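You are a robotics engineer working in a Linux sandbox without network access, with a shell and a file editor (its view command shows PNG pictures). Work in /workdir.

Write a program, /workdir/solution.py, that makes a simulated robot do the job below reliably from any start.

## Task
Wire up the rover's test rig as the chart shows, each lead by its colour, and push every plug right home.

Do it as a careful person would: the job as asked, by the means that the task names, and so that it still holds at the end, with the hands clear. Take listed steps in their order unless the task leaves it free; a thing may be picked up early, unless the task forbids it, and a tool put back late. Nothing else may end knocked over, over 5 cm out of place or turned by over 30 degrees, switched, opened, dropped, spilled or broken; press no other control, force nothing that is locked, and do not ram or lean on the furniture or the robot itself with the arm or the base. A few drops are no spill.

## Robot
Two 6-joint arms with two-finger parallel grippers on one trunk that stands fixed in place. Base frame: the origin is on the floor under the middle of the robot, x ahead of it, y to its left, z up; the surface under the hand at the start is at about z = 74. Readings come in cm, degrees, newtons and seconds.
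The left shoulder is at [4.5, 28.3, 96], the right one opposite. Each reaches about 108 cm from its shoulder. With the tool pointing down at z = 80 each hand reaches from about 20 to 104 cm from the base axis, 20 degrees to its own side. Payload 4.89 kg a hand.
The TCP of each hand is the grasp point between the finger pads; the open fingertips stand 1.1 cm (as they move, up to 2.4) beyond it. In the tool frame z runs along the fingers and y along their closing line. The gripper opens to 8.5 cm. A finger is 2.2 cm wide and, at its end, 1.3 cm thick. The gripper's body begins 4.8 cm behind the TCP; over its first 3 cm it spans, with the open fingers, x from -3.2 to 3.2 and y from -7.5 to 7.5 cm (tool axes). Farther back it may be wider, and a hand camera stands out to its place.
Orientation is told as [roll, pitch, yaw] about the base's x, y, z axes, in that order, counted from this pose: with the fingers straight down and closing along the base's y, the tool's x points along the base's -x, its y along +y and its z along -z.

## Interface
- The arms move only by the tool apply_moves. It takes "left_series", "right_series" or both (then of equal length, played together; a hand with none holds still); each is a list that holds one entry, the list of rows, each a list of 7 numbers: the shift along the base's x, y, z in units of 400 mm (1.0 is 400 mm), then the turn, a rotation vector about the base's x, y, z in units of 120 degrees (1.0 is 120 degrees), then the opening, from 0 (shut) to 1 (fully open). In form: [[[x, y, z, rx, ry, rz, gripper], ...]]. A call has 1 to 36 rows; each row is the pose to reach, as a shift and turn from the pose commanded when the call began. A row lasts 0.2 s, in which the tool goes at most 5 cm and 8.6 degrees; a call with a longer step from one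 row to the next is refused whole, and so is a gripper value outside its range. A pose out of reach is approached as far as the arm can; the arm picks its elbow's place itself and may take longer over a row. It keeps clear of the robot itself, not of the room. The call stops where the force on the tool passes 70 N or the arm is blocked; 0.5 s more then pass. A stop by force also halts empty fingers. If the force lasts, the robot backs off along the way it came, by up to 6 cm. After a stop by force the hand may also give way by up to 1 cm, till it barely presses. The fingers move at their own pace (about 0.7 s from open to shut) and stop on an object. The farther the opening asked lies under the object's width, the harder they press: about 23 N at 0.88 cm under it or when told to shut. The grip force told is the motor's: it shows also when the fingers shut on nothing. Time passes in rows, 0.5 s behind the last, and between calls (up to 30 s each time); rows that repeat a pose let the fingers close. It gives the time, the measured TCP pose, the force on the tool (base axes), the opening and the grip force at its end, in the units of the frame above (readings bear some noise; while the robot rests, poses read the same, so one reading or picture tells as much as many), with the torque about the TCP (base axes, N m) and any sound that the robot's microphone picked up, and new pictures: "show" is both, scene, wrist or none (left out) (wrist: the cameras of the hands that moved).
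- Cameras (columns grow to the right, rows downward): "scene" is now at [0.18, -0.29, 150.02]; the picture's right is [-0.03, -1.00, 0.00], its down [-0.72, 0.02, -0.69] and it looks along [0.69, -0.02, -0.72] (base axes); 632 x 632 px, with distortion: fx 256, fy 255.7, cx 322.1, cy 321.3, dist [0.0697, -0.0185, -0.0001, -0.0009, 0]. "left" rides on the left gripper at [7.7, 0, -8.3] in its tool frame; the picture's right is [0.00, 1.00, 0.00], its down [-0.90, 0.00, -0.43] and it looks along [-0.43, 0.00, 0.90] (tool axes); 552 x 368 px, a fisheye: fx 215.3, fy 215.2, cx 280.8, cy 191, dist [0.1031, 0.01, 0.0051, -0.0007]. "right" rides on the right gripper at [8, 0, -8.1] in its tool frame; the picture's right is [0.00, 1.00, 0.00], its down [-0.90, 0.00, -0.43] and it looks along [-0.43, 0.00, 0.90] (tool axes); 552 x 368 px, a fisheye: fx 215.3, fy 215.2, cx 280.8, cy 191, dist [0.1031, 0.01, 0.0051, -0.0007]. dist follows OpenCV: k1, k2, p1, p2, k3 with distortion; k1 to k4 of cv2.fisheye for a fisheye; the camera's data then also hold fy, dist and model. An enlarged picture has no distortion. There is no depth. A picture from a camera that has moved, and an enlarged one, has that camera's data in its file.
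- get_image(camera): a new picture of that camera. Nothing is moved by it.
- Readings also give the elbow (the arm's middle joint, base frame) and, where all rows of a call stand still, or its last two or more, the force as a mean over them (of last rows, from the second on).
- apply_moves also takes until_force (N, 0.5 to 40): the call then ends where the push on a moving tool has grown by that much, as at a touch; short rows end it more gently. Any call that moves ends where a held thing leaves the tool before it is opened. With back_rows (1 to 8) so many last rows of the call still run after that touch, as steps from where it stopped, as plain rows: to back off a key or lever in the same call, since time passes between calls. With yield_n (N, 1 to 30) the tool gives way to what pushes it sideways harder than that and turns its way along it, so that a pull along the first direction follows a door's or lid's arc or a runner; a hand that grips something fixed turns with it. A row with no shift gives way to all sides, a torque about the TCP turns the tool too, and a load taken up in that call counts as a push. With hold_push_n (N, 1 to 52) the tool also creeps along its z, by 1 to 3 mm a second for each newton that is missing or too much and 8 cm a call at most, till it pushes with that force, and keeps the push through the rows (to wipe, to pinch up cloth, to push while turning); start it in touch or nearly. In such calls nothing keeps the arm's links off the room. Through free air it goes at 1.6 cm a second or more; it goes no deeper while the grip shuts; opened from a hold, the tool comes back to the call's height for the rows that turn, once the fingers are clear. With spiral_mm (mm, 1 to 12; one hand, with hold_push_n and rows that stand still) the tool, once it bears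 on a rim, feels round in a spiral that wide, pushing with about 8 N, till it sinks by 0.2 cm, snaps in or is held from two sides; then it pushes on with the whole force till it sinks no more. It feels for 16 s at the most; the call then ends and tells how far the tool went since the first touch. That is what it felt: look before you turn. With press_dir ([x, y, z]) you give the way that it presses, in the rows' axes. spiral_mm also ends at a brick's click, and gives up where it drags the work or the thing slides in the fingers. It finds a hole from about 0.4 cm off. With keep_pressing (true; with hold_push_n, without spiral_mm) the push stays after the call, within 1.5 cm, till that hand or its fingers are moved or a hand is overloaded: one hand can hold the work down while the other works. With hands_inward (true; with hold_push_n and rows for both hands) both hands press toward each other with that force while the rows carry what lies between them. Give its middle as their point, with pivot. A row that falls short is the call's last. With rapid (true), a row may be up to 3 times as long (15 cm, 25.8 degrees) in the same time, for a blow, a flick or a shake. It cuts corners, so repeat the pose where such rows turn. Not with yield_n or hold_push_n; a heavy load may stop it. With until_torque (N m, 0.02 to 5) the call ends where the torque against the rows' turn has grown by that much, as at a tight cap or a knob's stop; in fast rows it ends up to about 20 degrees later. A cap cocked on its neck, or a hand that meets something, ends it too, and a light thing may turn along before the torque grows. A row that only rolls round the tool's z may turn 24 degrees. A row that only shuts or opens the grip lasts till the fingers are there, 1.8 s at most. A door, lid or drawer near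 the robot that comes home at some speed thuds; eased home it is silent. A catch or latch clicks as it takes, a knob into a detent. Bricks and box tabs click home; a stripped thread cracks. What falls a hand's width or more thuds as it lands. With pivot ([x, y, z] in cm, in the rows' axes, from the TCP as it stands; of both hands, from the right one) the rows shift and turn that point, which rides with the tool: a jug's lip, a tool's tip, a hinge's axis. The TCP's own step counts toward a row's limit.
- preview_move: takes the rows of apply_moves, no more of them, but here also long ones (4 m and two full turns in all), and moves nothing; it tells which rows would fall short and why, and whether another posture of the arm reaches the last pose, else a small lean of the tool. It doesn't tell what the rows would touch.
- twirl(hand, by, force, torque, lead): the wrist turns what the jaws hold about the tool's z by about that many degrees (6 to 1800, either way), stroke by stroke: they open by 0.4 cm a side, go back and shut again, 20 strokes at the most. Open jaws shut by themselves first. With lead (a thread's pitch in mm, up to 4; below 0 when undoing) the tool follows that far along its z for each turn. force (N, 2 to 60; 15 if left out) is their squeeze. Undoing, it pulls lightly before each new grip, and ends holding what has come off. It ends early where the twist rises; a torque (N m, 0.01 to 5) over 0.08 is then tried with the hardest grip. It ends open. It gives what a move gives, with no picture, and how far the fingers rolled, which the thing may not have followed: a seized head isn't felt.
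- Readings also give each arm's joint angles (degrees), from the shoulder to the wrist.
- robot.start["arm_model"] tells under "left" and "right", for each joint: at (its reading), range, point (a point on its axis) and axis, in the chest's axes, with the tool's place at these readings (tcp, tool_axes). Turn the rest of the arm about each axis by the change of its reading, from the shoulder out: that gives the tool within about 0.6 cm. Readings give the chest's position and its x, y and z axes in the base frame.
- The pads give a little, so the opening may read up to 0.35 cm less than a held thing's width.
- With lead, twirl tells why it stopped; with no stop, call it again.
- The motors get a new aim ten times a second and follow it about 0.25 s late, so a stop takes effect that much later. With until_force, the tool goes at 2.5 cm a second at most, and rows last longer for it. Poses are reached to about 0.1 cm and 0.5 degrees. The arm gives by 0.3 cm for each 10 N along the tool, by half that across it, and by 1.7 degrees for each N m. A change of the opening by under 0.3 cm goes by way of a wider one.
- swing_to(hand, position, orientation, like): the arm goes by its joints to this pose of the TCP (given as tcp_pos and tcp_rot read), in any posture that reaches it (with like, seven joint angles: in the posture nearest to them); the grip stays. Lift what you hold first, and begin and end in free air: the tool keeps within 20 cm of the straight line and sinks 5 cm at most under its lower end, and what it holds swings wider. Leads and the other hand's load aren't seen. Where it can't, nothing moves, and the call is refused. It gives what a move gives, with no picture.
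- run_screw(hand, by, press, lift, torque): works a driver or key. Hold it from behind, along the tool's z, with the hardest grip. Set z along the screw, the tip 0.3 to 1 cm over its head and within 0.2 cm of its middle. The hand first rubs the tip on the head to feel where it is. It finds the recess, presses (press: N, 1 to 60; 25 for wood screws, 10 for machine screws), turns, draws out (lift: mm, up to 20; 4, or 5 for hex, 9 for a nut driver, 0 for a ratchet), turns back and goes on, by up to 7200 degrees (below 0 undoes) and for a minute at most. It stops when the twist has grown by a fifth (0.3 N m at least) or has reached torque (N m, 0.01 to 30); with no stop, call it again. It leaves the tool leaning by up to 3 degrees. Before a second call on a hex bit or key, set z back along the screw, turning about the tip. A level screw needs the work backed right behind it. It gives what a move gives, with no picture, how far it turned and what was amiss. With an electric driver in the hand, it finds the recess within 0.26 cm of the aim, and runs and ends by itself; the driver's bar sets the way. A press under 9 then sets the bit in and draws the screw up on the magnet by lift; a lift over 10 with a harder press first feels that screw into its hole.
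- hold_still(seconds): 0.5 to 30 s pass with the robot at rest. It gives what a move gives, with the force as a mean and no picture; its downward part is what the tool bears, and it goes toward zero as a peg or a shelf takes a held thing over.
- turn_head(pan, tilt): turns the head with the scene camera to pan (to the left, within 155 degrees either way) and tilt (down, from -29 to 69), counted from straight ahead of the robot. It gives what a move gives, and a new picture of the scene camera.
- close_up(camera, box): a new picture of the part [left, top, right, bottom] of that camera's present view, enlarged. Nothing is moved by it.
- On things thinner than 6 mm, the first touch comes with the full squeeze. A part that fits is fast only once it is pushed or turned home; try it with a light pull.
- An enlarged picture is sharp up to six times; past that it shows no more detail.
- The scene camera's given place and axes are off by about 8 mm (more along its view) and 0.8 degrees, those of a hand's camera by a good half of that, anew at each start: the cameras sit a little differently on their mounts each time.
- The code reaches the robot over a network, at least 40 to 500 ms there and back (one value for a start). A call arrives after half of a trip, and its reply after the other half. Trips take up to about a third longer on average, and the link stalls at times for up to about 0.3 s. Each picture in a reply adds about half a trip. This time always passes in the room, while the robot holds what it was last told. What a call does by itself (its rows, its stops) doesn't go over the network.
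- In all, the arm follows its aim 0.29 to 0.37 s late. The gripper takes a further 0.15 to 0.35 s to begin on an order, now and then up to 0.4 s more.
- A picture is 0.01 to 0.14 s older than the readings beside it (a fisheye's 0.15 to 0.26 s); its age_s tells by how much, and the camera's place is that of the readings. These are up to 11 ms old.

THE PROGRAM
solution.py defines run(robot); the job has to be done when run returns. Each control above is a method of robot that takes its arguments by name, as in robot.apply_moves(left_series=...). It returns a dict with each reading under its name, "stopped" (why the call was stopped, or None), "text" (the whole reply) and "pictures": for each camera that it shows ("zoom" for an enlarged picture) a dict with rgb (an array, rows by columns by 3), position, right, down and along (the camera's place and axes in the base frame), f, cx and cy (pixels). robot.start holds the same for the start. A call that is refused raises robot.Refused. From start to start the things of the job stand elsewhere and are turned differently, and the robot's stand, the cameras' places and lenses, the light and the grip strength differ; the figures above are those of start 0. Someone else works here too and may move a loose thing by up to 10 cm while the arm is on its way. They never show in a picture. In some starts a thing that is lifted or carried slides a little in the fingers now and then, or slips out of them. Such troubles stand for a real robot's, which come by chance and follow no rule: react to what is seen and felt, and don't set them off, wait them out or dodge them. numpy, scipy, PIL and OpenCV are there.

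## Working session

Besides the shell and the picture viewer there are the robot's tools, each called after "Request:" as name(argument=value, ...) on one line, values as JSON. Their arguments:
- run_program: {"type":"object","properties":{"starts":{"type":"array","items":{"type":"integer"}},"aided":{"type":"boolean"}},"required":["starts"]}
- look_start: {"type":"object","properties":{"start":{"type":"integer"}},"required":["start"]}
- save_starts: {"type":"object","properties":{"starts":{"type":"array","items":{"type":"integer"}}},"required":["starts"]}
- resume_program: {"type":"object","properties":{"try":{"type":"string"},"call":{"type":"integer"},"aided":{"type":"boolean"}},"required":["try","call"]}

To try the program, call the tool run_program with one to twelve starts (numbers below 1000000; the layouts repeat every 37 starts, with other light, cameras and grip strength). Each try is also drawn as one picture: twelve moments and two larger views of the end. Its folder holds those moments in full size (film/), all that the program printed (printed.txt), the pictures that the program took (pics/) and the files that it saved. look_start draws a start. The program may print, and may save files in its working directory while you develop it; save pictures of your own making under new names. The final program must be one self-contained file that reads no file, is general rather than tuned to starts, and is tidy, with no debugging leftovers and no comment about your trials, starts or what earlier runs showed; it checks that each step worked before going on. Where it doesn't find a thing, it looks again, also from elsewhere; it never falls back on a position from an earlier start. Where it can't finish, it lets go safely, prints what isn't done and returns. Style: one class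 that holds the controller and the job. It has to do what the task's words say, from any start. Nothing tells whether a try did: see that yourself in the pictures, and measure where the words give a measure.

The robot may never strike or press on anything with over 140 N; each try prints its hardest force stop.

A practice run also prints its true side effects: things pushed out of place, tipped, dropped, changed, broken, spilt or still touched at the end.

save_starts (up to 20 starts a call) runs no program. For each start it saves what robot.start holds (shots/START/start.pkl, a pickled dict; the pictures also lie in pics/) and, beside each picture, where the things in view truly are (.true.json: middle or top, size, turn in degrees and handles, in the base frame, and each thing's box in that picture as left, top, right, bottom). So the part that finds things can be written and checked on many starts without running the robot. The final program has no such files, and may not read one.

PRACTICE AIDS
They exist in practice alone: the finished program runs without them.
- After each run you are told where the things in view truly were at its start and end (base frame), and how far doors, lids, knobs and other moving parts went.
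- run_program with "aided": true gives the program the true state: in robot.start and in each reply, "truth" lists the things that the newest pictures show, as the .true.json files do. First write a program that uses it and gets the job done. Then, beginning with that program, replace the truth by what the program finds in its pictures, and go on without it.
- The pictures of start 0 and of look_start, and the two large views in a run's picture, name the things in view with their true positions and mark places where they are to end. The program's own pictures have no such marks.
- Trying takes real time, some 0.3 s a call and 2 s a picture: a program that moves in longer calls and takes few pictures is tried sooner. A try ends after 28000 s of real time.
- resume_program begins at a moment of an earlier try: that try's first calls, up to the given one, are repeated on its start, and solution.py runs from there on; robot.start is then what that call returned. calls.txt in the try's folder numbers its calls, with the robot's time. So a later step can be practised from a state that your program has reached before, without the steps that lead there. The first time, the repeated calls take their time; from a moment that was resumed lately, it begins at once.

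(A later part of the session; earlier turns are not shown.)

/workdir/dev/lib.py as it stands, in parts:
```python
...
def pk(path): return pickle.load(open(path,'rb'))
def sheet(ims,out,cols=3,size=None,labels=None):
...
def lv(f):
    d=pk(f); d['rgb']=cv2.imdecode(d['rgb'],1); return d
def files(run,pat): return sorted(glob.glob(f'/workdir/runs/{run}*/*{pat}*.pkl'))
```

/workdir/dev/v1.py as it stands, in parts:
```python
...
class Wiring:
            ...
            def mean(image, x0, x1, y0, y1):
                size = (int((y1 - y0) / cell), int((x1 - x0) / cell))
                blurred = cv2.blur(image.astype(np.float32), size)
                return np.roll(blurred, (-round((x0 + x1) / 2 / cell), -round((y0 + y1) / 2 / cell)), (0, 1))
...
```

View /workdir/dev/o.png

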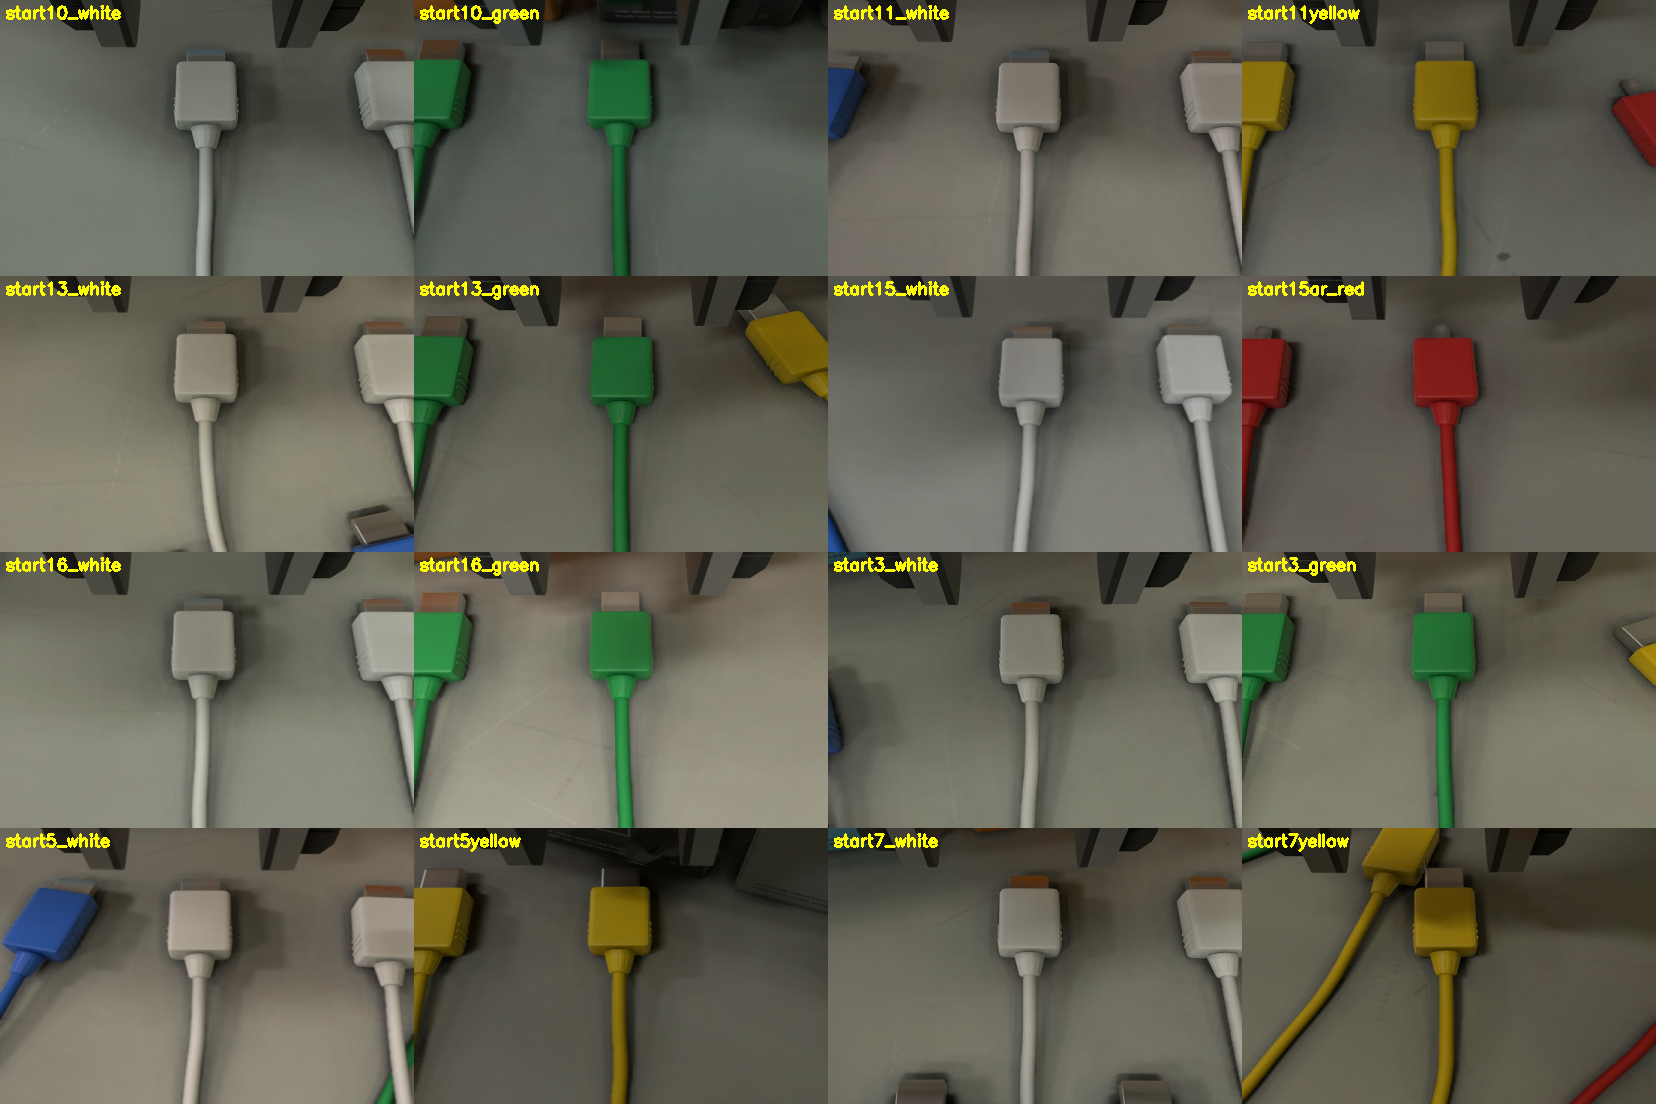

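View /workdir/dev/o3.png

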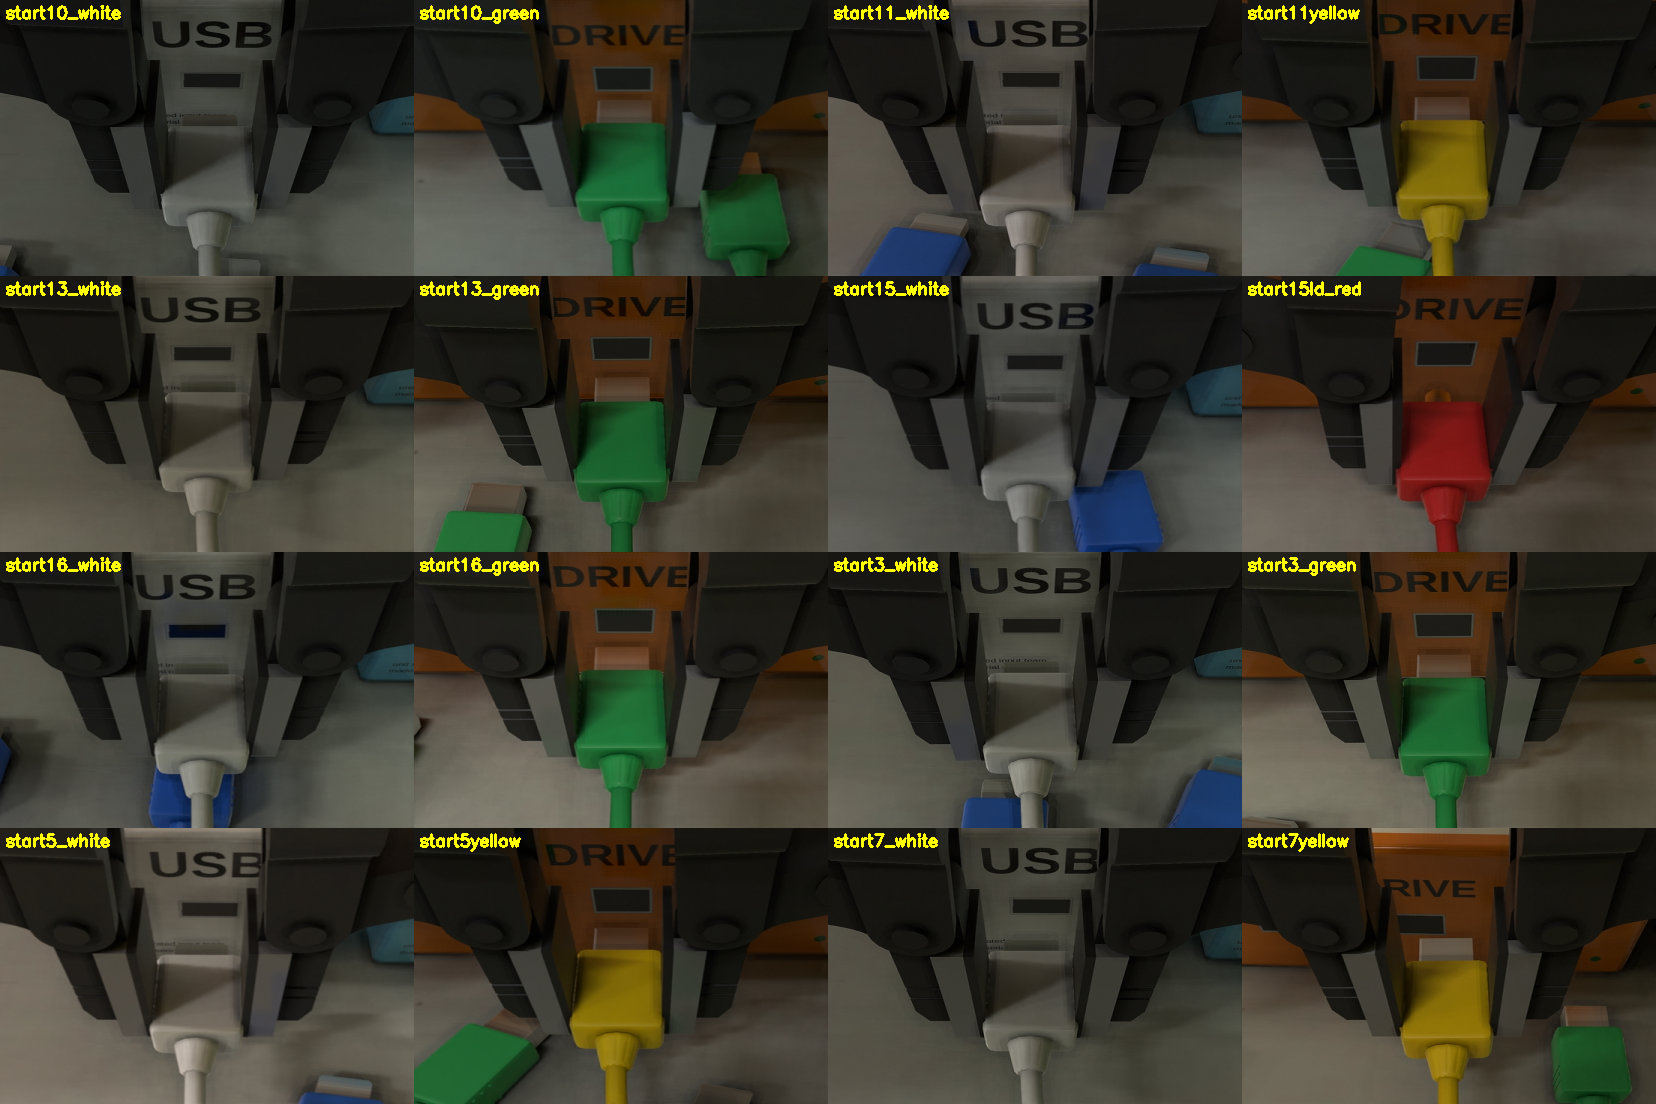

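```bash
cd /workdir; tail -8 runs/010_start7/calls.txt | cut -c1-400; cat > dev/t1.py <<'E'
import sys; sys.path.insert(0,'/workdir/dev')
from lib import *
np.set_printoptions(precision=2,suppress=True,linewidth=200)
for f in files('010_start7','yellow'):
    v=lv(f); print(f[-20:],v['rig'],v['tcp']['right'][0],v['tcp']['left'][0]); print(v['tcp']['right'][1])
v=lv(files('010_start7','scene')[0])
for t in v['truth']: print(t)
s=pk('shots/7/start.pkl'); print(s['arm_model']['right'])
E
python3 dev/t1.py | cut -c1-1500
```

```text
39 63.0 s apply_moves
40 63.1 s close_up
41 64.6 s apply_moves
42 66.6 s apply_moves
43 68.0 s apply_moves
44 68.0 s close_up
45 71.1 s apply_moves
46 71.2 s close_up
/017_near_yellow.pkl [89.44 11.53 76.85  0.15] [72.74 -5.32 82.55] [85.32 34.2  78.61]
[[-0.79 -0.62  0.  ]
 [-0.62  0.79  0.  ]
 [-0.    0.   -1.  ]]
/018_grip_yellow.pkl [89.44 11.53 76.85  0.15] [73.4  -5.74 76.75] [85.31 34.21 78.62]
[[-0.79 -0.62  0.  ]
 [-0.62  0.79  0.01]
 [-0.01  0.   -1.  ]]
/019_held_yellow.pkl [89.44 11.53 76.85  0.15] [84.16  6.63 80.49] [85.33 34.21 78.61]
[[-1.   -0.05 -0.  ]
 [-0.05  1.   -0.  ]
 [ 0.    0.   -1.  ]]
{'name': 'white lead', 'centre': [71.2, 21.1, 74.3], 'corners': [[63.3, 20.3, 74.2], [80.4, 16.0, 74.6], [81.7, 21.4, 74.6], [63.6, 25.0, 74.2]], 'top_z': 74.6}
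{'name': 'white plug', 'centre': [83.9, 20.9, 74.6], 'size': [1.8, 1.3, 4.9], 'yaw': -103.0, 'tilt': 90, 'foot_top_z': [74.0, 75.3]}
{'name': 'white plug', 'centre': [82.6, 15.5, 74.6], 'size': [1.8, 1.3, 4.9], 'yaw': -103.0, 'tilt': 90, 'foot_top_z': [74.0, 75.3]}
{'name': 'blue lead', 'centre': [63.0, 25.7, 74.4], 'corners': [[54.8, 25.2, 74.2], [72.3, 20.8, 74.6], [73.6, 26.2, 74.6], [55.8, 29.9, 74.2]], 'top_z': 74.6}
{'name': 'blue plug', 'centre': [75.8, 25.7, 74.6], 'size': [1.8, 1.3, 4.9], 'yaw': -103.0, 'tilt': 90, 'foot_top_z': [74.0, 75.3]}
{'name': 'blue plug', 'centre': [74.5, 20.2, 74.6], 'size': [1.8, 1.3, 4.9], 'yaw': -104.0, 'tilt': 90, 'foot_top_z': [74.0, 75.3]}
{'name': 'yellow lead', 'centre': [63.0, -8.5, 74.3], 'corners': [[54.8, -8.9, 74.2], [55.8, -12.4, 74.2], [71.4, -7.2, 74.6], [73.3, -3.2, 74.6]], 'top_z': 74.6}
{'name': 'yellow plug', 'centre': [75.6, -2.3, 74.6], 'size': [1.8, 1.3, 5.3], 'yaw': -67.0, 'tilt': 90, 'foot_top_z': [74.0, 75.3]}
{'name': 'yellow plug', 'centre': [73.4, -5.7, 74.6], 'size': [1.8, 1.3, 5.3], 'yaw': -52.0, 'tilt': 90, 'foot_top_z': [74.0, 75.3]}
{'name': 'green lead', 'centre': [72.6, 3.3, 74.3], 'corners': [[64.2, 5.1, 74.2], [82.1, -2.7, 74.6], [82.0, 2.9, 74.6], [65.4, 8.0, 74.2]], 'top_z': 74.6}
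{'name': 'green plug', 'centre': [84.4, 2.9, 74.6], 'size': [1.8, 1.3, 5.3], 'yaw': -89.0, 'tilt': 90, 'foot_top_z': [74.0, 75.3]}
{'name': 'green plug', 'centre': [84.5, -2.7, 74.6], 'size': [1.8, 1.3, 5.3], 'yaw': -89.0, 'tilt': 90, 'foot_top_z': [74.0, 75.3]}
{'name': 'red lead', 'centre': [72.1, -15.8, 74.3], 'corners': [[63.6, -17.3, 74.2], [81.9, -19.1, 74.6], [82.6, -13.9, 74.6], [64.0, -13.3, 74.2]], 'top_z': 74.6}
{'name': 'red plug', 'centre': [84.8, -14.1, 74.6], 'size': [1.8, 1.3, 5.0], 'yaw': -95.0, 'tilt': 90, 'foot_top_z': [74.0, 75.3]}
{'name': 'red plug', 'centre': [84.1, -19.5, 74.6], 'size': [1.8, 1.3, 5.0], 'yaw': -100.0, 'tilt': 90, 'foot_top_z': [74.0, 75.3]}
{'at': [10.05, 16.14, 0.0, 90.5, 106.64, 90.0, 10.05], 'range': [[-170.0, 170.0], [-95.0, 112.0], [0.0, 0.0], [2.0, 164.0], [-66.0, 273.0], [-170.0, 170.0], [-175.0, 175.0]], 'point': [[6.0, -42.0, 0.0], [3.59, -28.41, 0.0], [3.59, -28.41, 0.0], [17.51, -39.25, 40.83], [54.49, -32.69, 29.6], [52.28, -20.19, 29.6], [62.12, -18.44, 19.6]], 'axis': [[0.0, 0.0, 1.0], [-0.1745, 0.9847, 0.0], [0.0, 0.0, 0.0], [-0.1745, 0.9847, 0.0], [0.1745, -0.9847, 0.0], [-0.9847, -0.1745, 0.0], [0.0, 0.0, -1.0]], 'slides': [False, False, False, False, False, False, False], 'tcp': [62.12, -18.44, 5.4], 'tool_axes': [[-1.0, 0.0, 0.0], [0.0, 1.0, 0.0], [0.0, 0.0, -1.0]]}
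```

```bash
cd /workdir; cat > dev/head.py <<'E'
import cv2
import numpy as np
from scipy.optimize import least_squares
from scipy.spatial.transform import Rotation

# Lengths are in cm, angles in degrees, forces in N. The work is planned in the rig's frame: its origin lies on the
# table under the controller's middle socket, x points into the rig's face, y to the left and z up.
TABLE_Z = 74.0
SOCKET_Z = 2.9
SOCKETS = {'GPS unit': 22.5, 'CAMERA unit': 14.5, 'GPS': 7.6, 'CAM': 3.8, 'RADIO': 0.0, 'DRIVE': -3.8, 'POWER': -7.6,
           'RADIO unit': -14.5, 'DRIVER unit': -22.5, '12 V unit': -30.5}
CHART = {'white': ('GPS unit', 'GPS'), 'blue': ('CAMERA unit', 'CAM'), 'yellow': ('RADIO', 'RADIO unit'),
         'green': ('DRIVE', 'DRIVER unit'), 'red': ('POWER', '12 V unit')}
LEAD = {socket: colour for colour, pair in CHART.items() for socket in pair}
HUE = {'red': 0, 'yellow': 51, 'green': 136, 'blue': 221}
MOUTH = {'white': (1.3, 0.55), 'blue': (1.3, 0.55), 'yellow': (1.3, 0.9), 'green': (1.3, 0.9), 'red': (0.68, 0.68)}
TIP = {'white': 0.9, 'blue': 0.9, 'yellow': 1.3, 'green': 1.3, 'red': 1.0}
BODY = np.array([1.5, 0.9, 0.65])  # half the size of a plug's body
SIDE = {'left': 1, 'right': -1}
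AHEAD, LEFT, UP = np.eye(3)
DOWNWARD = np.diag([-1.0, 1.0, -1.0])
CORNERS = np.array([[x, y, z] for x in (-1, 1) for y in (-1, 1) for z in (-1, 1)], float)


def turn(roll=0.0, pitch=0.0, yaw=0.0):
    return Rotation.from_euler('xyz', [roll, pitch, yaw], degrees=True).as_matrix()


def ramp(value, low, high):
    return np.clip((value - low) / (high - low), 0, 1)


def points(x, y, z):
    return np.stack(np.broadcast_arrays(x, y, z), -1).astype(float)


def project(view, places):
    """The pixels at which points appear in a view."""
    local = (np.asarray(places, float) - view['position']) @ view['axes'].T
    depth = np.maximum(local[..., 2], 1e-3)
    x, y = local[..., 0] / depth, local[..., 1] / depth
    k = view.get('dist')
    if k is not None:
        r = np.hypot(x, y) + 1e-9
        if view.get('model') == 'fisheye':
            a = np.arctan(r)
            gain = a * (1 + k[0] * a**2 + k[1] * a**4 + k[2] * a**6 + k[3] * a**8) / r
        else:
            r = np.minimum(r, 2.0)
            gain = 1 + k[0] * r**2 + k[1] * r**4 + k[4] * r**6
        x, y = x * gain, y * gain
    return np.stack([x * view['f'] + view['cx'], y * view.get('fy', view['f']) + view['cy']], -1)


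def sample(image, pixels):
    pixels = np.asarray(pixels, np.float32)
    return cv2.remap(image, pixels[..., 0], pixels[..., 1], cv2.INTER_LINEAR, borderMode=cv2.BORDER_REPLICATE)


def inside(view, pixels, margin=0):
    size = np.array(view['rgb'].shape[1::-1])
    return ((pixels >= margin) & (pixels <= size - 1 - margin)).all(-1)


def remount(view, error):
    """The view with its camera shifted and turned in its own axes."""
    return dict(view, position=view['position'] + error[:3] @ view['axes'],
                axes=Rotation.from_rotvec(error[3:], degrees=True).as_matrix() @ view['axes'])


def from_rig(view, rig):
    """A base-frame view told in the frame of a rig at (x, y, z, yaw)."""
    axes = turn(yaw=rig[3])
    return dict(view, position=(view['position'] - rig[:3]) @ axes, axes=view['axes'] @ axes)


def peak(score):
    """Row and column of a map's highest value, to a fraction of a cell; None if it lies on the rim."""
    i, j = np.unravel_index(np.argmax(score), score.shape)
    if not (0 < i < score.shape[0] - 1 and 0 < j < score.shape[1] - 1):
        return None
    lines = np.array([score[i - 1:i + 2, j], score[i, j - 1:j + 2]])
    return [i, j] + 0.5 * (lines[:, 0] - lines[:, 2]) / np.minimum(lines @ [1, -2, 1], -1e-9)

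E
cat > dev/see.py <<'E'

def tints(rgb, grey, level):
    """For each lead, how surely each pixel shows its colour; grey and level are the table's colour and brightness."""
    balanced = ((rgb + 2.0) * grey.mean() / grey).astype(np.float32)
    hue, saturation, value = cv2.split(cv2.cvtColor(balanced, cv2.COLOR_RGB2HSV))
    vivid = ramp(saturation, 0.22, 0.5) * ramp(value / level, 0.15, 0.3)
    found = {colour: vivid * ramp(abs((hue - middle + 180) % 360 - 180), *((20, 13) if middle < 90 else (35, 22)))
             for colour, middle in HUE.items()}
    found['white'] = ramp(balanced.min(-1) / level, 1.04, 1.3) * ramp(saturation, 0.3, 0.18)
    return {colour: tint.astype(np.float32) for colour, tint in found.items()}


def plan_view(view, low, high, cell, height=0.65):
    """The table between two corners as seen from above, with a map of each lead's colour."""
    low = np.asarray(low, float)
    grid = points(np.arange(low[0], high[0], cell)[:, None], np.arange(low[1], high[1], cell), height)
    pixels = project(view, grid)
    rgb = sample(view['rgb'], pixels)
    seen = inside(view, pixels) & (grid[..., 0] < -0.9)
    grey = np.median(rgb[seen] if seen.any() else rgb[0], axis=0) + 2.0
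    rgb[~seen] = grey - 2
    coarse = cv2.resize(rgb.min(-1), None, fx=cell / 0.25, fy=cell / 0.25, interpolation=cv2.INTER_AREA)
    level = cv2.resize(cv2.medianBlur(coarse, 25), rgb.shape[1::-1]) * grey.mean() / grey.min() + 2
    return dict(tint=tints(rgb, grey, level), rgb=rgb, grid=grid, low=low, cell=cell, height=height, grey=grey,
                eye=view['position'])


def cell_of(plan, places):
    """Row and column at which points show in a plan view."""
    rays = np.asarray(places, float) - plan['eye']
    flat = plan['eye'] + rays * (plan['height'] - plan['eye'][2]) / rays[..., 2:]
    return (flat[..., :2] - plan['low']) / plan['cell']


def tint_at(plan, colour, places):
    cells = cell_of(plan, places)[..., ::-1]
    return sample(plan['tint'][colour], cells.reshape(-1, 1, 2)).reshape(cells.shape[:-1])


def plug_parts():
    """Point clouds whose hulls are a plug's body, its strain relief and the first piece of its cable."""
    angles = np.arange(12) * np.pi / 6
    ring = lambda x, r, z=0.0: points(x, r * np.cos(angles), z + r * np.sin(angles))
    body = np.vstack([CORNERS * (BODY - 0.1 * (1 - axis)) for axis in np.eye(3)])
    return body, np.vstack([ring(-1.5, 0.42), ring(-2.5, 0.3)]), np.vstack([ring(-2.5, 0.19), ring(-3.6, 0.19, -0.1)])


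def match_plug(plan, colour, around, reach, yaws):
    """The plug lying flat that best explains the colour near a place."""
    cell = plan['cell']
    pad, span, rim = int(4.2 / cell), int(reach / cell), int(0.4 / cell + 0.5)
    centre = points(*around[:2], BODY[2])
    middle = cell_of(plan, centre)
    patch = cv2.getRectSubPix(plan['tint'][colour], (2 * (pad + span) + 1,) * 2, tuple(middle[::-1]))
    disc = cv2.getStructuringElement(cv2.MORPH_ELLIPSE, (2 * rim + 1,) * 2)
    best = dict(score=-1.0)
    for yaw in yaws:
        masks = np.zeros((3, 2 * pad + 1, 2 * pad + 1), np.uint8)
        for mask, part in zip(masks, plug_parts()):
            corners = (cell_of(plan, centre + part @ turn(yaw=yaw).T) - middle + pad)[:, ::-1]
            cv2.fillConvexPoly(mask, cv2.convexHull(np.int32(np.round(corners * 16))), 1, shift=4)
        body, whole = masks[0], masks.max(0)
        tail, ring = whole - body, cv2.dilate(masks[:2].max(0), disc) * (1 - whole)
        kernel = 0.75 * body / body.sum() + 0.25 * tail / max(tail.sum(), 1) - 0.7 * ring / ring.sum()
        score = cv2.matchTemplate(patch, kernel.astype(np.float32), cv2.TM_CCORR)
        if score.max() > best['score']:
            top = np.array(np.unravel_index(np.argmax(score), score.shape))
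            best = dict(score=float(score.max()), colour=colour, yaw=(yaw + 180.0) % 360 - 180,
                        place=centre + points(*(top - span) * cell, 0))
    return best


def find_plugs(plan, colour, most=3):
    """The likeliest loose plugs of one colour in a plan view."""
    cell = plan['cell']
    blobs = cv2.blur(plan['tint'][colour], (int(1.7 / cell) | 1,) * 2)
    found = []
    for _ in range(most + 3):
        i, j = np.unravel_index(np.argmax(blobs), blobs.shape)
        if blobs[i, j] < 0.45 or len(found) == most:
            break
        plug = match_plug(plan, colour, plan['grid'][i, j], 1.3, range(0, 360, 12))
        plug = match_plug(plan, colour, plug['place'], 0.4, plug['yaw'] + np.arange(-9, 10, 3))
        cv2.circle(blobs, (int(j), int(i)), int(1.1 / cell), 0, -1)
        if plug['score'] > 0.4 and all(np.linalg.norm(plug['place'] - other['place']) > 1.5 for other in found):
            found.append(plug)
            outline = cell_of(plan, plug['place'] + (CORNERS * (BODY + [0.4, 0.2, 0])) @ turn(yaw=plug['yaw']).T)
            cv2.fillConvexPoly(blobs, cv2.convexHull(np.int32(outline[:, ::-1])), 0)
    return sorted(found, key=lambda plug: -plug['score'])

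E
cat > dev/tl.py <<'E'
import sys; sys.path.insert(0,'/workdir/dev')
from lib import pk,lv,files,sheet
exec(open('/workdir/dev/head.py').read()); exec(open('/workdir/dev/see.py').read())
np.set_printoptions(precision=2,suppress=True,linewidth=200)
def old(f):
    v=lv(f); rig=v['rig']-[0,0,2.9,0]; w=from_rig(v,rig); R=turn(yaw=rig[3])
    w['plugs']=[]
    for t in v['truth'] or []:
        if t['name'].endswith(' plug'):
            c=t['name'].split()[0]; y=t['yaw']+90
            w['plugs'].append(dict(colour=c,yaw=y-rig[3],place=(np.array(t['centre'])+turn(yaw=y)[:,0]*(0.5-TIP[c]/2)-rig[:3])@R,t=t))
    w['tcp']={h:((p-rig[:3])@R,R.T@A) for h,(p,A) in v['tcp'].items()}
    return w
RGB={'white':(255,255,255),'blue':(60,110,255),'yellow':(255,230,0),'green':(0,220,60),'red':(255,40,40)}
def tintim(plan): return np.clip(sum(plan['tint'][c][...,None]*np.array(RGB[c]) for c in RGB),0,255).astype(np.uint8)
def drawplug(im,plan,p,col=(255,0,255),k=1):
    R=turn(yaw=p['yaw']); q=cell_of(plan,p['place']+np.array([[-1.5,-.9,.65],[1.5,-.9,.65],[2.3,0,.65],[1.5,.9,.65],[-1.5,.9,.65]])@R.T)
    cv2.polylines(im,[np.int32(np.round(((q[:,::-1]+.5)*k-.5)*16))],True,col,1,cv2.LINE_AA,4)
E
cat > dev/t2.py <<'E'
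exec(open('/workdir/dev/tl.py').read())
import time
ims=[]
for f in files('010','scene')+files('008','scene')[::3]:
    v=old(f); t0=time.time(); plan=plan_view(v,(-34,-42),(0,34),0.125)
    im=tintim(plan); s=''
    for c in CHART:
        for p in find_plugs(plan,c):
            drawplug(im,plan,p)
            t=min([q for q in v['plugs'] if q['colour']==c],key=lambda q:np.linalg.norm(q['place']-p['place']))
            s+=' %s%.2f(%.1f,%.1f,%.0f)'%(c[0],p['score'],*(p['place']-t['place'])[:2],p['yaw']-t['yaw'])
    print(f[14:26],'%.1f'%(time.time()-t0),s)
    ims.append(im[::-1,::-1])
sheet(ims,'/workdir/dev/o.png',cols=3)
E
python3 dev/t2.py
```

```text
010_start10/ 1.4  w0.69(2.0,-1.7,-3) w0.65(2.5,-1.7,-6) w0.47(-6.8,-15.4,-24) b0.89(2.1,-1.6,-1) b0.88(2.0,-1.6,-1) y0.92(1.3,-1.7,-1) y0.91(1.3,-1.7,-1) y0.51(-18.1,3.9,185) g0.85(1.3,-1.9,-3) g0.83(1.3,-1.9,-3) r0.90(1.0,-1.7,-4) r0.90(1.0,-1.6,-1)
010_start11/ 1.6  w0.61(1.5,0.0,6) w0.55(1.5,-0.1,3) b0.90(0.7,-0.1,2) b0.89(0.7,-0.2,2) y0.91(1.2,-0.7,0) y0.91(1.2,-0.9,0) g0.85(1.0,-0.5,2) g0.84(1.1,-0.4,2) r0.91(1.3,-0.9,-2) r0.90(1.3,-1.1,-2)
010_start13/ 1.4  w0.64(1.2,2.2,4) w0.55(1.5,2.2,4) w0.43(4.6,-18.0,22) b0.91(0.7,2.1,-1) b0.90(0.7,2.0,-1) y0.90(0.7,1.8,-0) y0.87(0.7,1.8,-1) g0.85(0.6,1.8,-1) g0.83(0.7,1.8,-1) r0.91(0.6,1.6,-0) r0.90(0.5,1.6,1) r0.65(-0.9,2.0,177)
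010_start15/ 1.3  w0.66(0.9,-0.2,4) w0.61(1.0,-0.3,3) w0.41(-19.0,-7.3,109) b0.90(0.5,-0.4,-1) b0.89(0.6,-0.3,1) y0.91(0.2,-0.4,1) y0.90(0.3,-0.4,1) g0.84(0.1,-0.4,1) g0.83(0.3,-0.5,-2) r0.89(0.1,-0.4,0) r0.88(0.0,-0.4,0)
010_start16/ 1.4  w0.64(0.1,-0.5,1) w0.59(-0.2,-0.5,1) b0.91(-0.9,-0.6,1) b0.90(-0.7,-0.6,1) y0.93(-0.2,-0.9,0) y0.92(-0.3,-0.9,0) y0.54(-23.0,-1.3,-3) g0.85(-0.5,-0.7,1) g0.83(-0.6,-0.6,0) r0.93(-0.1,-1.0,1) r0.92(-0.2,-1.0,1)
010_start3/0 1.4  w0.60(-0.3,-0.3,5) w0.57(-0.5,-0.4,3) b0.89(-1.1,-0.4,1) b0.87(-1.1,-0.5,2) y0.93(-1.0,-0.2,1) y0.92(-1.0,-0.2,0) g0.85(-1.0,-0.3,-1) g0.84(-1.1,-0.3,-1) r0.90(-0.9,-0.3,0) r0.90(-1.0,-0.2,1)
010_start5/0 1.4  w0.65(0.9,-1.2,-4) w0.63(1.0,-1.1,0) b0.89(0.3,-1.4,-1) b0.88(0.4,-1.2,2) y0.90(0.5,-1.3,-1) y0.89(0.5,-1.3,2) g0.84(0.3,-1.3,0) g0.84(0.4,-1.3,-1) r0.89(0.3,-1.4,-1) r0.88(0.5,-1.4,-1)
010_start7/0 1.5  w0.59(1.3,0.4,7) w0.56(1.3,0.4,7) b0.87(0.4,0.1,1) b0.87(0.4,0.2,-1) y0.89(0.2,0.4,1) y0.89(0.3,0.2,-2) y0.64(-19.4,-1.7,-44) g0.87(0.4,0.2,-1) g0.82(0.2,0.2,-1) r0.90(0.2,0.3,-2) r0.89(0.2,0.2,-1)
008_start0/0 1.4  w0.69(1.5,-0.3,-3) w0.64(1.7,-0.2,-3) b0.91(0.9,-0.3,1) b0.91(0.7,-0.3,1) b0.56(-22.6,-1.7,-2) y0.92(1.1,-0.7,1) y0.91(1.0,-0.6,1) g0.87(1.0,-0.5,-1) g0.84(1.0,-0.4,-1) r0.91(1.2,-0.7,-1) r0.91(1.1,-0.6,-1)
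008_start0/0 1.3  w0.56(1.5,-0.0,7) b0.90(0.9,-0.3,-0) b0.75(0.7,-0.2,1) y0.91(1.0,-0.6,1) y0.91(1.1,-0.7,1) g0.87(1.0,-0.5,-1) g0.84(1.0,-0.4,-1) r0.91(1.2,-0.7,-1) r0.91(1.1,-0.6,-1)
008_start0/0 0.9  w0.52(1.7,0.1,8) b0.70(0.8,-0.2,3) y0.91(1.0,-0.6,1) y0.80(1.2,-0.5,1) r0.91(1.1,-0.5,2) r0.91(1.2,-0.7,-1)
008_start0/0 1.3  w0.52(1.7,0.1,8) b0.70(0.8,-0.2,3) y0.48(-1.4,-1.0,12) y0.45(-1.7,-0.9,-3) y0.40(-7.6,-3.2,-156) r0.90(1.1,-0.6,2)
```

View /workdir/dev/o.png

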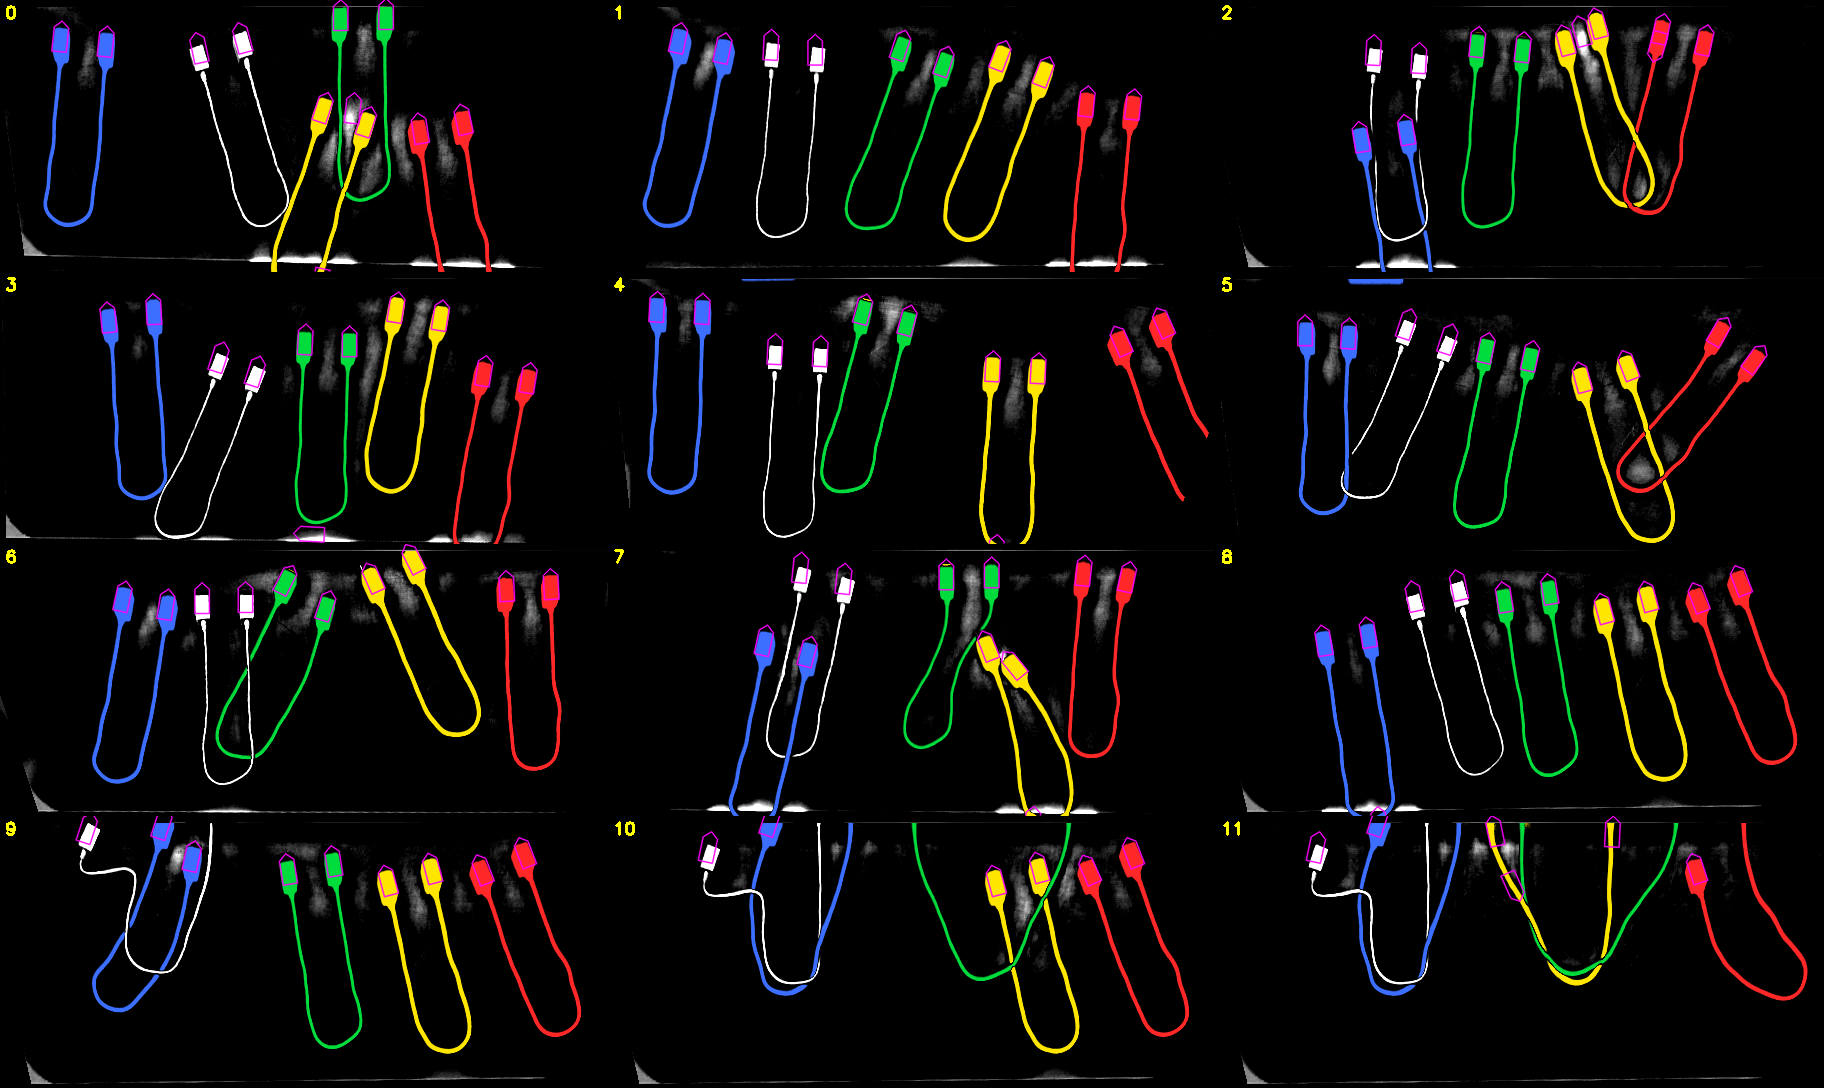

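```bash
cd /workdir; python3 - <<'E'
s=open('dev/head.py').read()
s=s.replace("HUE = {'red': 0, 'yellow': 51, 'green': 136, 'blue': 221}","PAINT = {'red': (0, 18, 0.49), 'yellow': (52, 16, 0.57), 'green': (136, 35, 0.4), 'blue': (223, 20, 0.44)}")
s=s.replace("from scipy.optimize","from scipy.ndimage import percentile_filter\nfrom scipy.optimize")
open('dev/head.py','w').write(s)
s=open('dev/see.py').read()
a=s.index("def tints"); b=s.index("def cell_of")
s=s[:a]+'''def hsv(rgb, grey):
    """Hue, saturation and brightness in a light in which the table, of the given colour, is neutral and 1 bright."""
    return cv2.split(cv2.cvtColor(((rgb + 2.0) / grey).astype(np.float32), cv2.COLOR_RGB2HSV))


def paint(hue, saturation, value, colour):
    """How surely each pixel shows a coloured lead."""
    middle, spread, half = PAINT[colour]
    return (ramp(abs((hue - middle + 180) % 360 - 180), spread, 0.65 * spread)
            * ramp(saturation, half - 0.16, half + 0.16) * ramp(value, 0.12, 0.25)).astype(np.float32)


def plan_view(view, low, high, cell):
    """The table between two corners as seen from above, with a map of each lead's colour."""
    low = np.asarray(low, float)
    grid = points(np.arange(low[0], high[0], cell)[:, None], np.arange(low[1], high[1], cell), BODY[2])
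    pixels = project(view, grid)
    rgb = sample(view['rgb'], pixels)
    seen = inside(view, pixels) & (grid[..., 0] < -0.8)
    grey = np.median(rgb[seen] if seen.any() else rgb[0], axis=0) + 2.0
    hue, saturation, value = hsv(np.where(seen[..., None], rgb, grey - 2), grey)
    tint = {colour: paint(hue, saturation, value, colour) for colour in PAINT}
    coarse = cv2.resize(np.where(saturation < 0.25, value, 1).astype(np.float32), None, fx=cell / 0.5, fy=cell / 0.5,
                        interpolation=cv2.INTER_AREA)
    level = cv2.resize(percentile_filter(coarse, 58, 15), value.shape[::-1])
    tint['white'] = (ramp(value / level, 1.06, 1.3) * ramp(saturation, 0.28, 0.16)).astype(np.float32)
    return dict(tint=tint, grid=grid, low=low, cell=cell, grey=grey, eye=view['position'], rgb=rgb)


'''+s[b:]
s=s.replace("plan['height']","BODY[2]")
s=s.replace('''        body, whole = masks[0], masks.max(0)
        tail, ring = whole - body, cv2.dilate(masks[:2].max(0), disc) * (1 - whole)
''','''        body, whole = masks[3 if colour == 'white' else 0], masks.max(0)  # a white plug's sides are as dull as the table
        tail, ring = whole - masks[0], cv2.dilate(masks[:2].max(0), disc) * (1 - whole)
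''').replace("masks = np.zeros((3,","masks = np.zeros((4,")
s=s.replace('''its strain relief and the first piece of its cable."""''','''its strain relief, the first piece of its cable and its top."""''')
s=s.replace('''    return body, np.vstack([ring(-1.5, 0.42), ring(-2.5, 0.3)]), np.vstack([ring(-2.5, 0.19), ring(-3.6, 0.19, -0.1)])''',
'''    return (body, np.vstack([ring(-1.5, 0.42), ring(-2.5, 0.3)]), np.vstack([ring(-2.5, 0.19), ring(-3.6, 0.19, -0.1)]),
            body[body[:, 2] > 0])''')
open('dev/see.py','w').write(s)
E
python3 dev/t2.py; cat > dev/t3.py <<'E'
exec(open('/workdir/dev/tl.py').read())
import time
ims=[]
for f in files('010','near')+files('008','near')[::2]:
    v=old(f); t0=time.time(); c=f.split('_')[-1][:-4]
    h=v['tcp'][v['camera']][0]
    plan=plan_view(v,h[:2]-7,h[:2]+7,0.05)
    im=tintim(plan); s=''
    for p in find_plugs(plan,c,2):
            drawplug(im,plan,p)
            t=min([q for q in v['plugs'] if q['colour']==c],key=lambda q:np.linalg.norm(q['place']-p['place']))
            s+=' %s%.2f(%.2f,%.2f,%.0f)'%(c[0],p['score'],*(p['place']-t['place'])[:2],p['yaw']-t['yaw'])
    print(f[14:26],'%.1f'%(time.time()-t0),s)
    ims.append(im[::-1,::-1])
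sheet(ims,'/workdir/dev/o2.png',cols=7,size=(220,220))
E
python3 dev/t3.py
```

```text
010_start10/ 1.0  w0.83(1.6,-1.6,0) w0.80(1.7,-1.5,0) b0.84(2.1,-1.6,-1) b0.84(2.0,-1.6,2) y0.83(1.3,-1.7,-1) y0.82(1.3,-1.7,-1) g0.82(1.3,-1.9,-3) g0.81(1.3,-1.9,-3) r0.85(1.0,-1.7,-4) r0.84(1.0,-1.7,-4)
010_start11/ 0.9  w0.76(0.8,-0.2,0) w0.75(0.8,-0.2,0) b0.86(0.7,-0.1,2) b0.86(0.7,-0.2,2) y0.82(1.2,-0.9,0) y0.80(1.3,-0.7,3) y0.60(-0.2,-0.4,195) g0.82(1.1,-0.5,2) g0.81(1.1,-0.4,2) g0.58(-0.5,-0.2,197) r0.84(1.3,-0.9,-2) r0.83(1.3,-1.1,-2)
010_start13/ 0.8  w0.78(0.7,2.1,-2) w0.74(0.8,2.1,-2) w0.40(9.2,-19.5,-86) b0.89(0.7,2.0,-1) b0.89(0.7,2.1,-1) y0.79(0.8,1.8,-1) y0.79(0.7,1.8,-0) g0.81(0.6,1.8,-1) g0.79(0.7,1.8,-1) r0.85(0.6,1.6,-0) r0.82(0.5,1.6,1)
010_start15/ 1.3  w0.77(0.3,-0.2,1) w0.77(0.3,-0.3,0) b0.87(0.5,-0.4,-1) b0.86(0.6,-0.3,1) y0.78(0.4,-0.5,-2) y0.77(0.2,-0.5,-2) g0.80(0.3,-0.4,1) g0.80(0.4,-0.5,-2) r0.81(0.2,-0.4,0) r0.79(0.0,-0.4,0)
010_start16/ 1.2  w0.77(-0.6,-0.5,1) w0.75(-0.7,-0.5,1) w0.53(10.7,-11.1,-89) b0.87(-0.9,-0.6,1) b0.85(-0.7,-0.6,1) y0.83(-0.3,-0.9,0) y0.83(-0.2,-0.9,0) g0.82(-0.5,-0.7,1) g0.80(-0.5,-0.6,3) r0.87(-0.1,-1.0,1) r0.87(-0.2,-1.0,1)
010_start3/0 1.1  w0.75(-1.2,-0.3,-4) w0.73(-1.1,-0.4,0) w0.61(8.7,-28.1,-70) b0.86(-1.1,-0.4,1) b0.83(-1.1,-0.5,2) y0.80(-1.0,-0.2,0) y0.79(-1.0,-0.2,1) g0.81(-1.0,-0.3,-1) g0.80(-1.1,-0.3,-1) r0.84(-0.9,-0.3,0) r0.84(-0.9,-0.2,1)
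010_start5/0 1.2  w0.79(0.4,-1.2,-4) w0.77(0.5,-1.2,0) w0.54(8.7,-17.7,-87) b0.85(0.4,-1.2,2) b0.84(0.4,-1.2,2) y0.81(0.5,-1.3,-1) y0.81(0.6,-1.3,-1) g0.81(0.3,-1.3,0) g0.80(0.4,-1.3,-1) r0.83(0.4,-1.4,-1) r0.83(0.5,-1.4,-1)
010_start7/0 1.2  w0.77(0.3,0.1,-2) w0.75(0.3,0.2,1) w0.56(6.4,-17.1,106) b0.82(0.4,0.1,1) b0.81(0.4,0.2,-1) y0.79(0.3,0.2,-2) y0.78(0.2,0.4,1) g0.84(0.4,0.2,-1) g0.78(0.2,0.2,-1) r0.82(0.2,0.3,-2) r0.81(0.2,0.2,-1)
008_start0/0 1.1  w0.81(0.9,-0.3,-0) w0.78(0.9,-0.2,3) b0.88(0.8,-0.3,1) b0.87(0.7,-0.3,1) b0.53(-22.6,-1.7,-2) y0.79(1.0,-0.6,1) y0.79(1.1,-0.7,1) g0.83(1.0,-0.5,-1) g0.80(1.0,-0.4,-1) r0.85(1.1,-0.5,2) r0.85(1.2,-0.7,-1)
008_start0/0 1.3  w0.78(0.9,-0.3,1) b0.86(0.9,-0.3,-0) b0.74(0.9,-0.3,1) y0.79(1.0,-0.6,1) y0.79(1.2,-0.7,-2) g0.82(1.0,-0.5,-1) g0.80(1.0,-0.4,-1) r0.85(1.1,-0.5,2) r0.85(1.2,-0.7,-1)
008_start0/0 0.8  w0.73(0.9,-0.2,2) w0.43(1.6,-5.0,88) w0.43(1.3,-7.3,-92) b0.69(0.9,-0.2,3) y0.79(1.0,-0.6,1) y0.69(1.1,-0.7,-2) r0.85(1.1,-0.5,2) r0.85(1.2,-0.7,-1)
008_start0/0 0.5  w0.73(0.9,-0.2,2) w0.54(1.8,-3.8,178) w0.47(1.8,-12.6,-179) b0.69(0.8,-0.2,3) r0.83(1.1,-0.6,2)
010_start10/ 0.5  w0.80(0.06,0.05,0) w0.76(0.03,0.21,3)
010_start10/ 0.5  g0.91(0.16,-0.03,0) g0.69(0.09,-0.03,0)
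010_start11/ 0.5  w0.83(0.03,0.30,3) w0.81(0.00,0.15,0)
010_start11/ 0.5  y0.91(0.03,0.05,0) y0.66(0.06,-0.14,-3)
010_start13/ 0.5  w0.81(0.07,0.17,4) w0.71(0.14,-0.03,1)
010_start13/ 0.5  g0.91(0.06,-0.12,-1) g0.72(0.13,-0.12,-1)
010_start15/ 0.5  w0.94(0.02,0.11,1) w0.83(-0.04,0.11,0)
010_start15/ 0.5  r0.93(0.02,0.02,0) r0.66(0.11,0.02,0)
010_start16/ 0.5  w0.82(0.19,0.26,4) w0.71(0.13,0.06,-2)
010_start16/ 0.5  g0.90(0.05,-0.03,1) g0.72(0.10,0.02,0)
010_start3/0 0.5  w0.85(0.01,0.25,5) w0.79(-0.02,0.06,0)
010_start3/0 0.5  g0.91(0.17,0.02,-1) g0.59(0.19,0.08,2)
010_start5/0 0.5  w0.82(0.07,0.24,-1) w0.80(0.14,0.29,3)
010_start5/0 0.5  y0.88(0.14,0.04,-1) y0.76(0.22,0.04,-4)
010_start7/0 0.4  w0.80(0.05,0.12,1) w0.78(0.12,0.17,4)
010_start7/0 0.3  y0.90(0.01,0.02,1) y0.81(0.07,-0.00,-2)
008_start0/0 0.3  w0.65(-3.63,-3.88,-87) w0.59(-5.08,1.37,96)
008_start0/0 0.4  w0.71(0.11,0.14,1) w0.64(-3.69,-4.01,-80)
008_start0/0 0.3  b0.82(0.08,0.06,1)
008_start0/0 0.4  b0.91(0.13,0.06,-0) b0.59(0.10,0.09,1)
008_start0/0 0.2  g0.91(0.10,0.04,-1)
008_start0/0 0.3  g0.91(0.07,0.06,-0)
008_start0/0 0.3  y0.83(0.02,-0.01,1)
008_start0/0 0.4  y0.90(0.09,0.07,2)
008_start0/0 0.5  r0.92(0.11,0.08,-1)
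008_start0/0 0.5  r0.91(0.07,0.04,-1)
```

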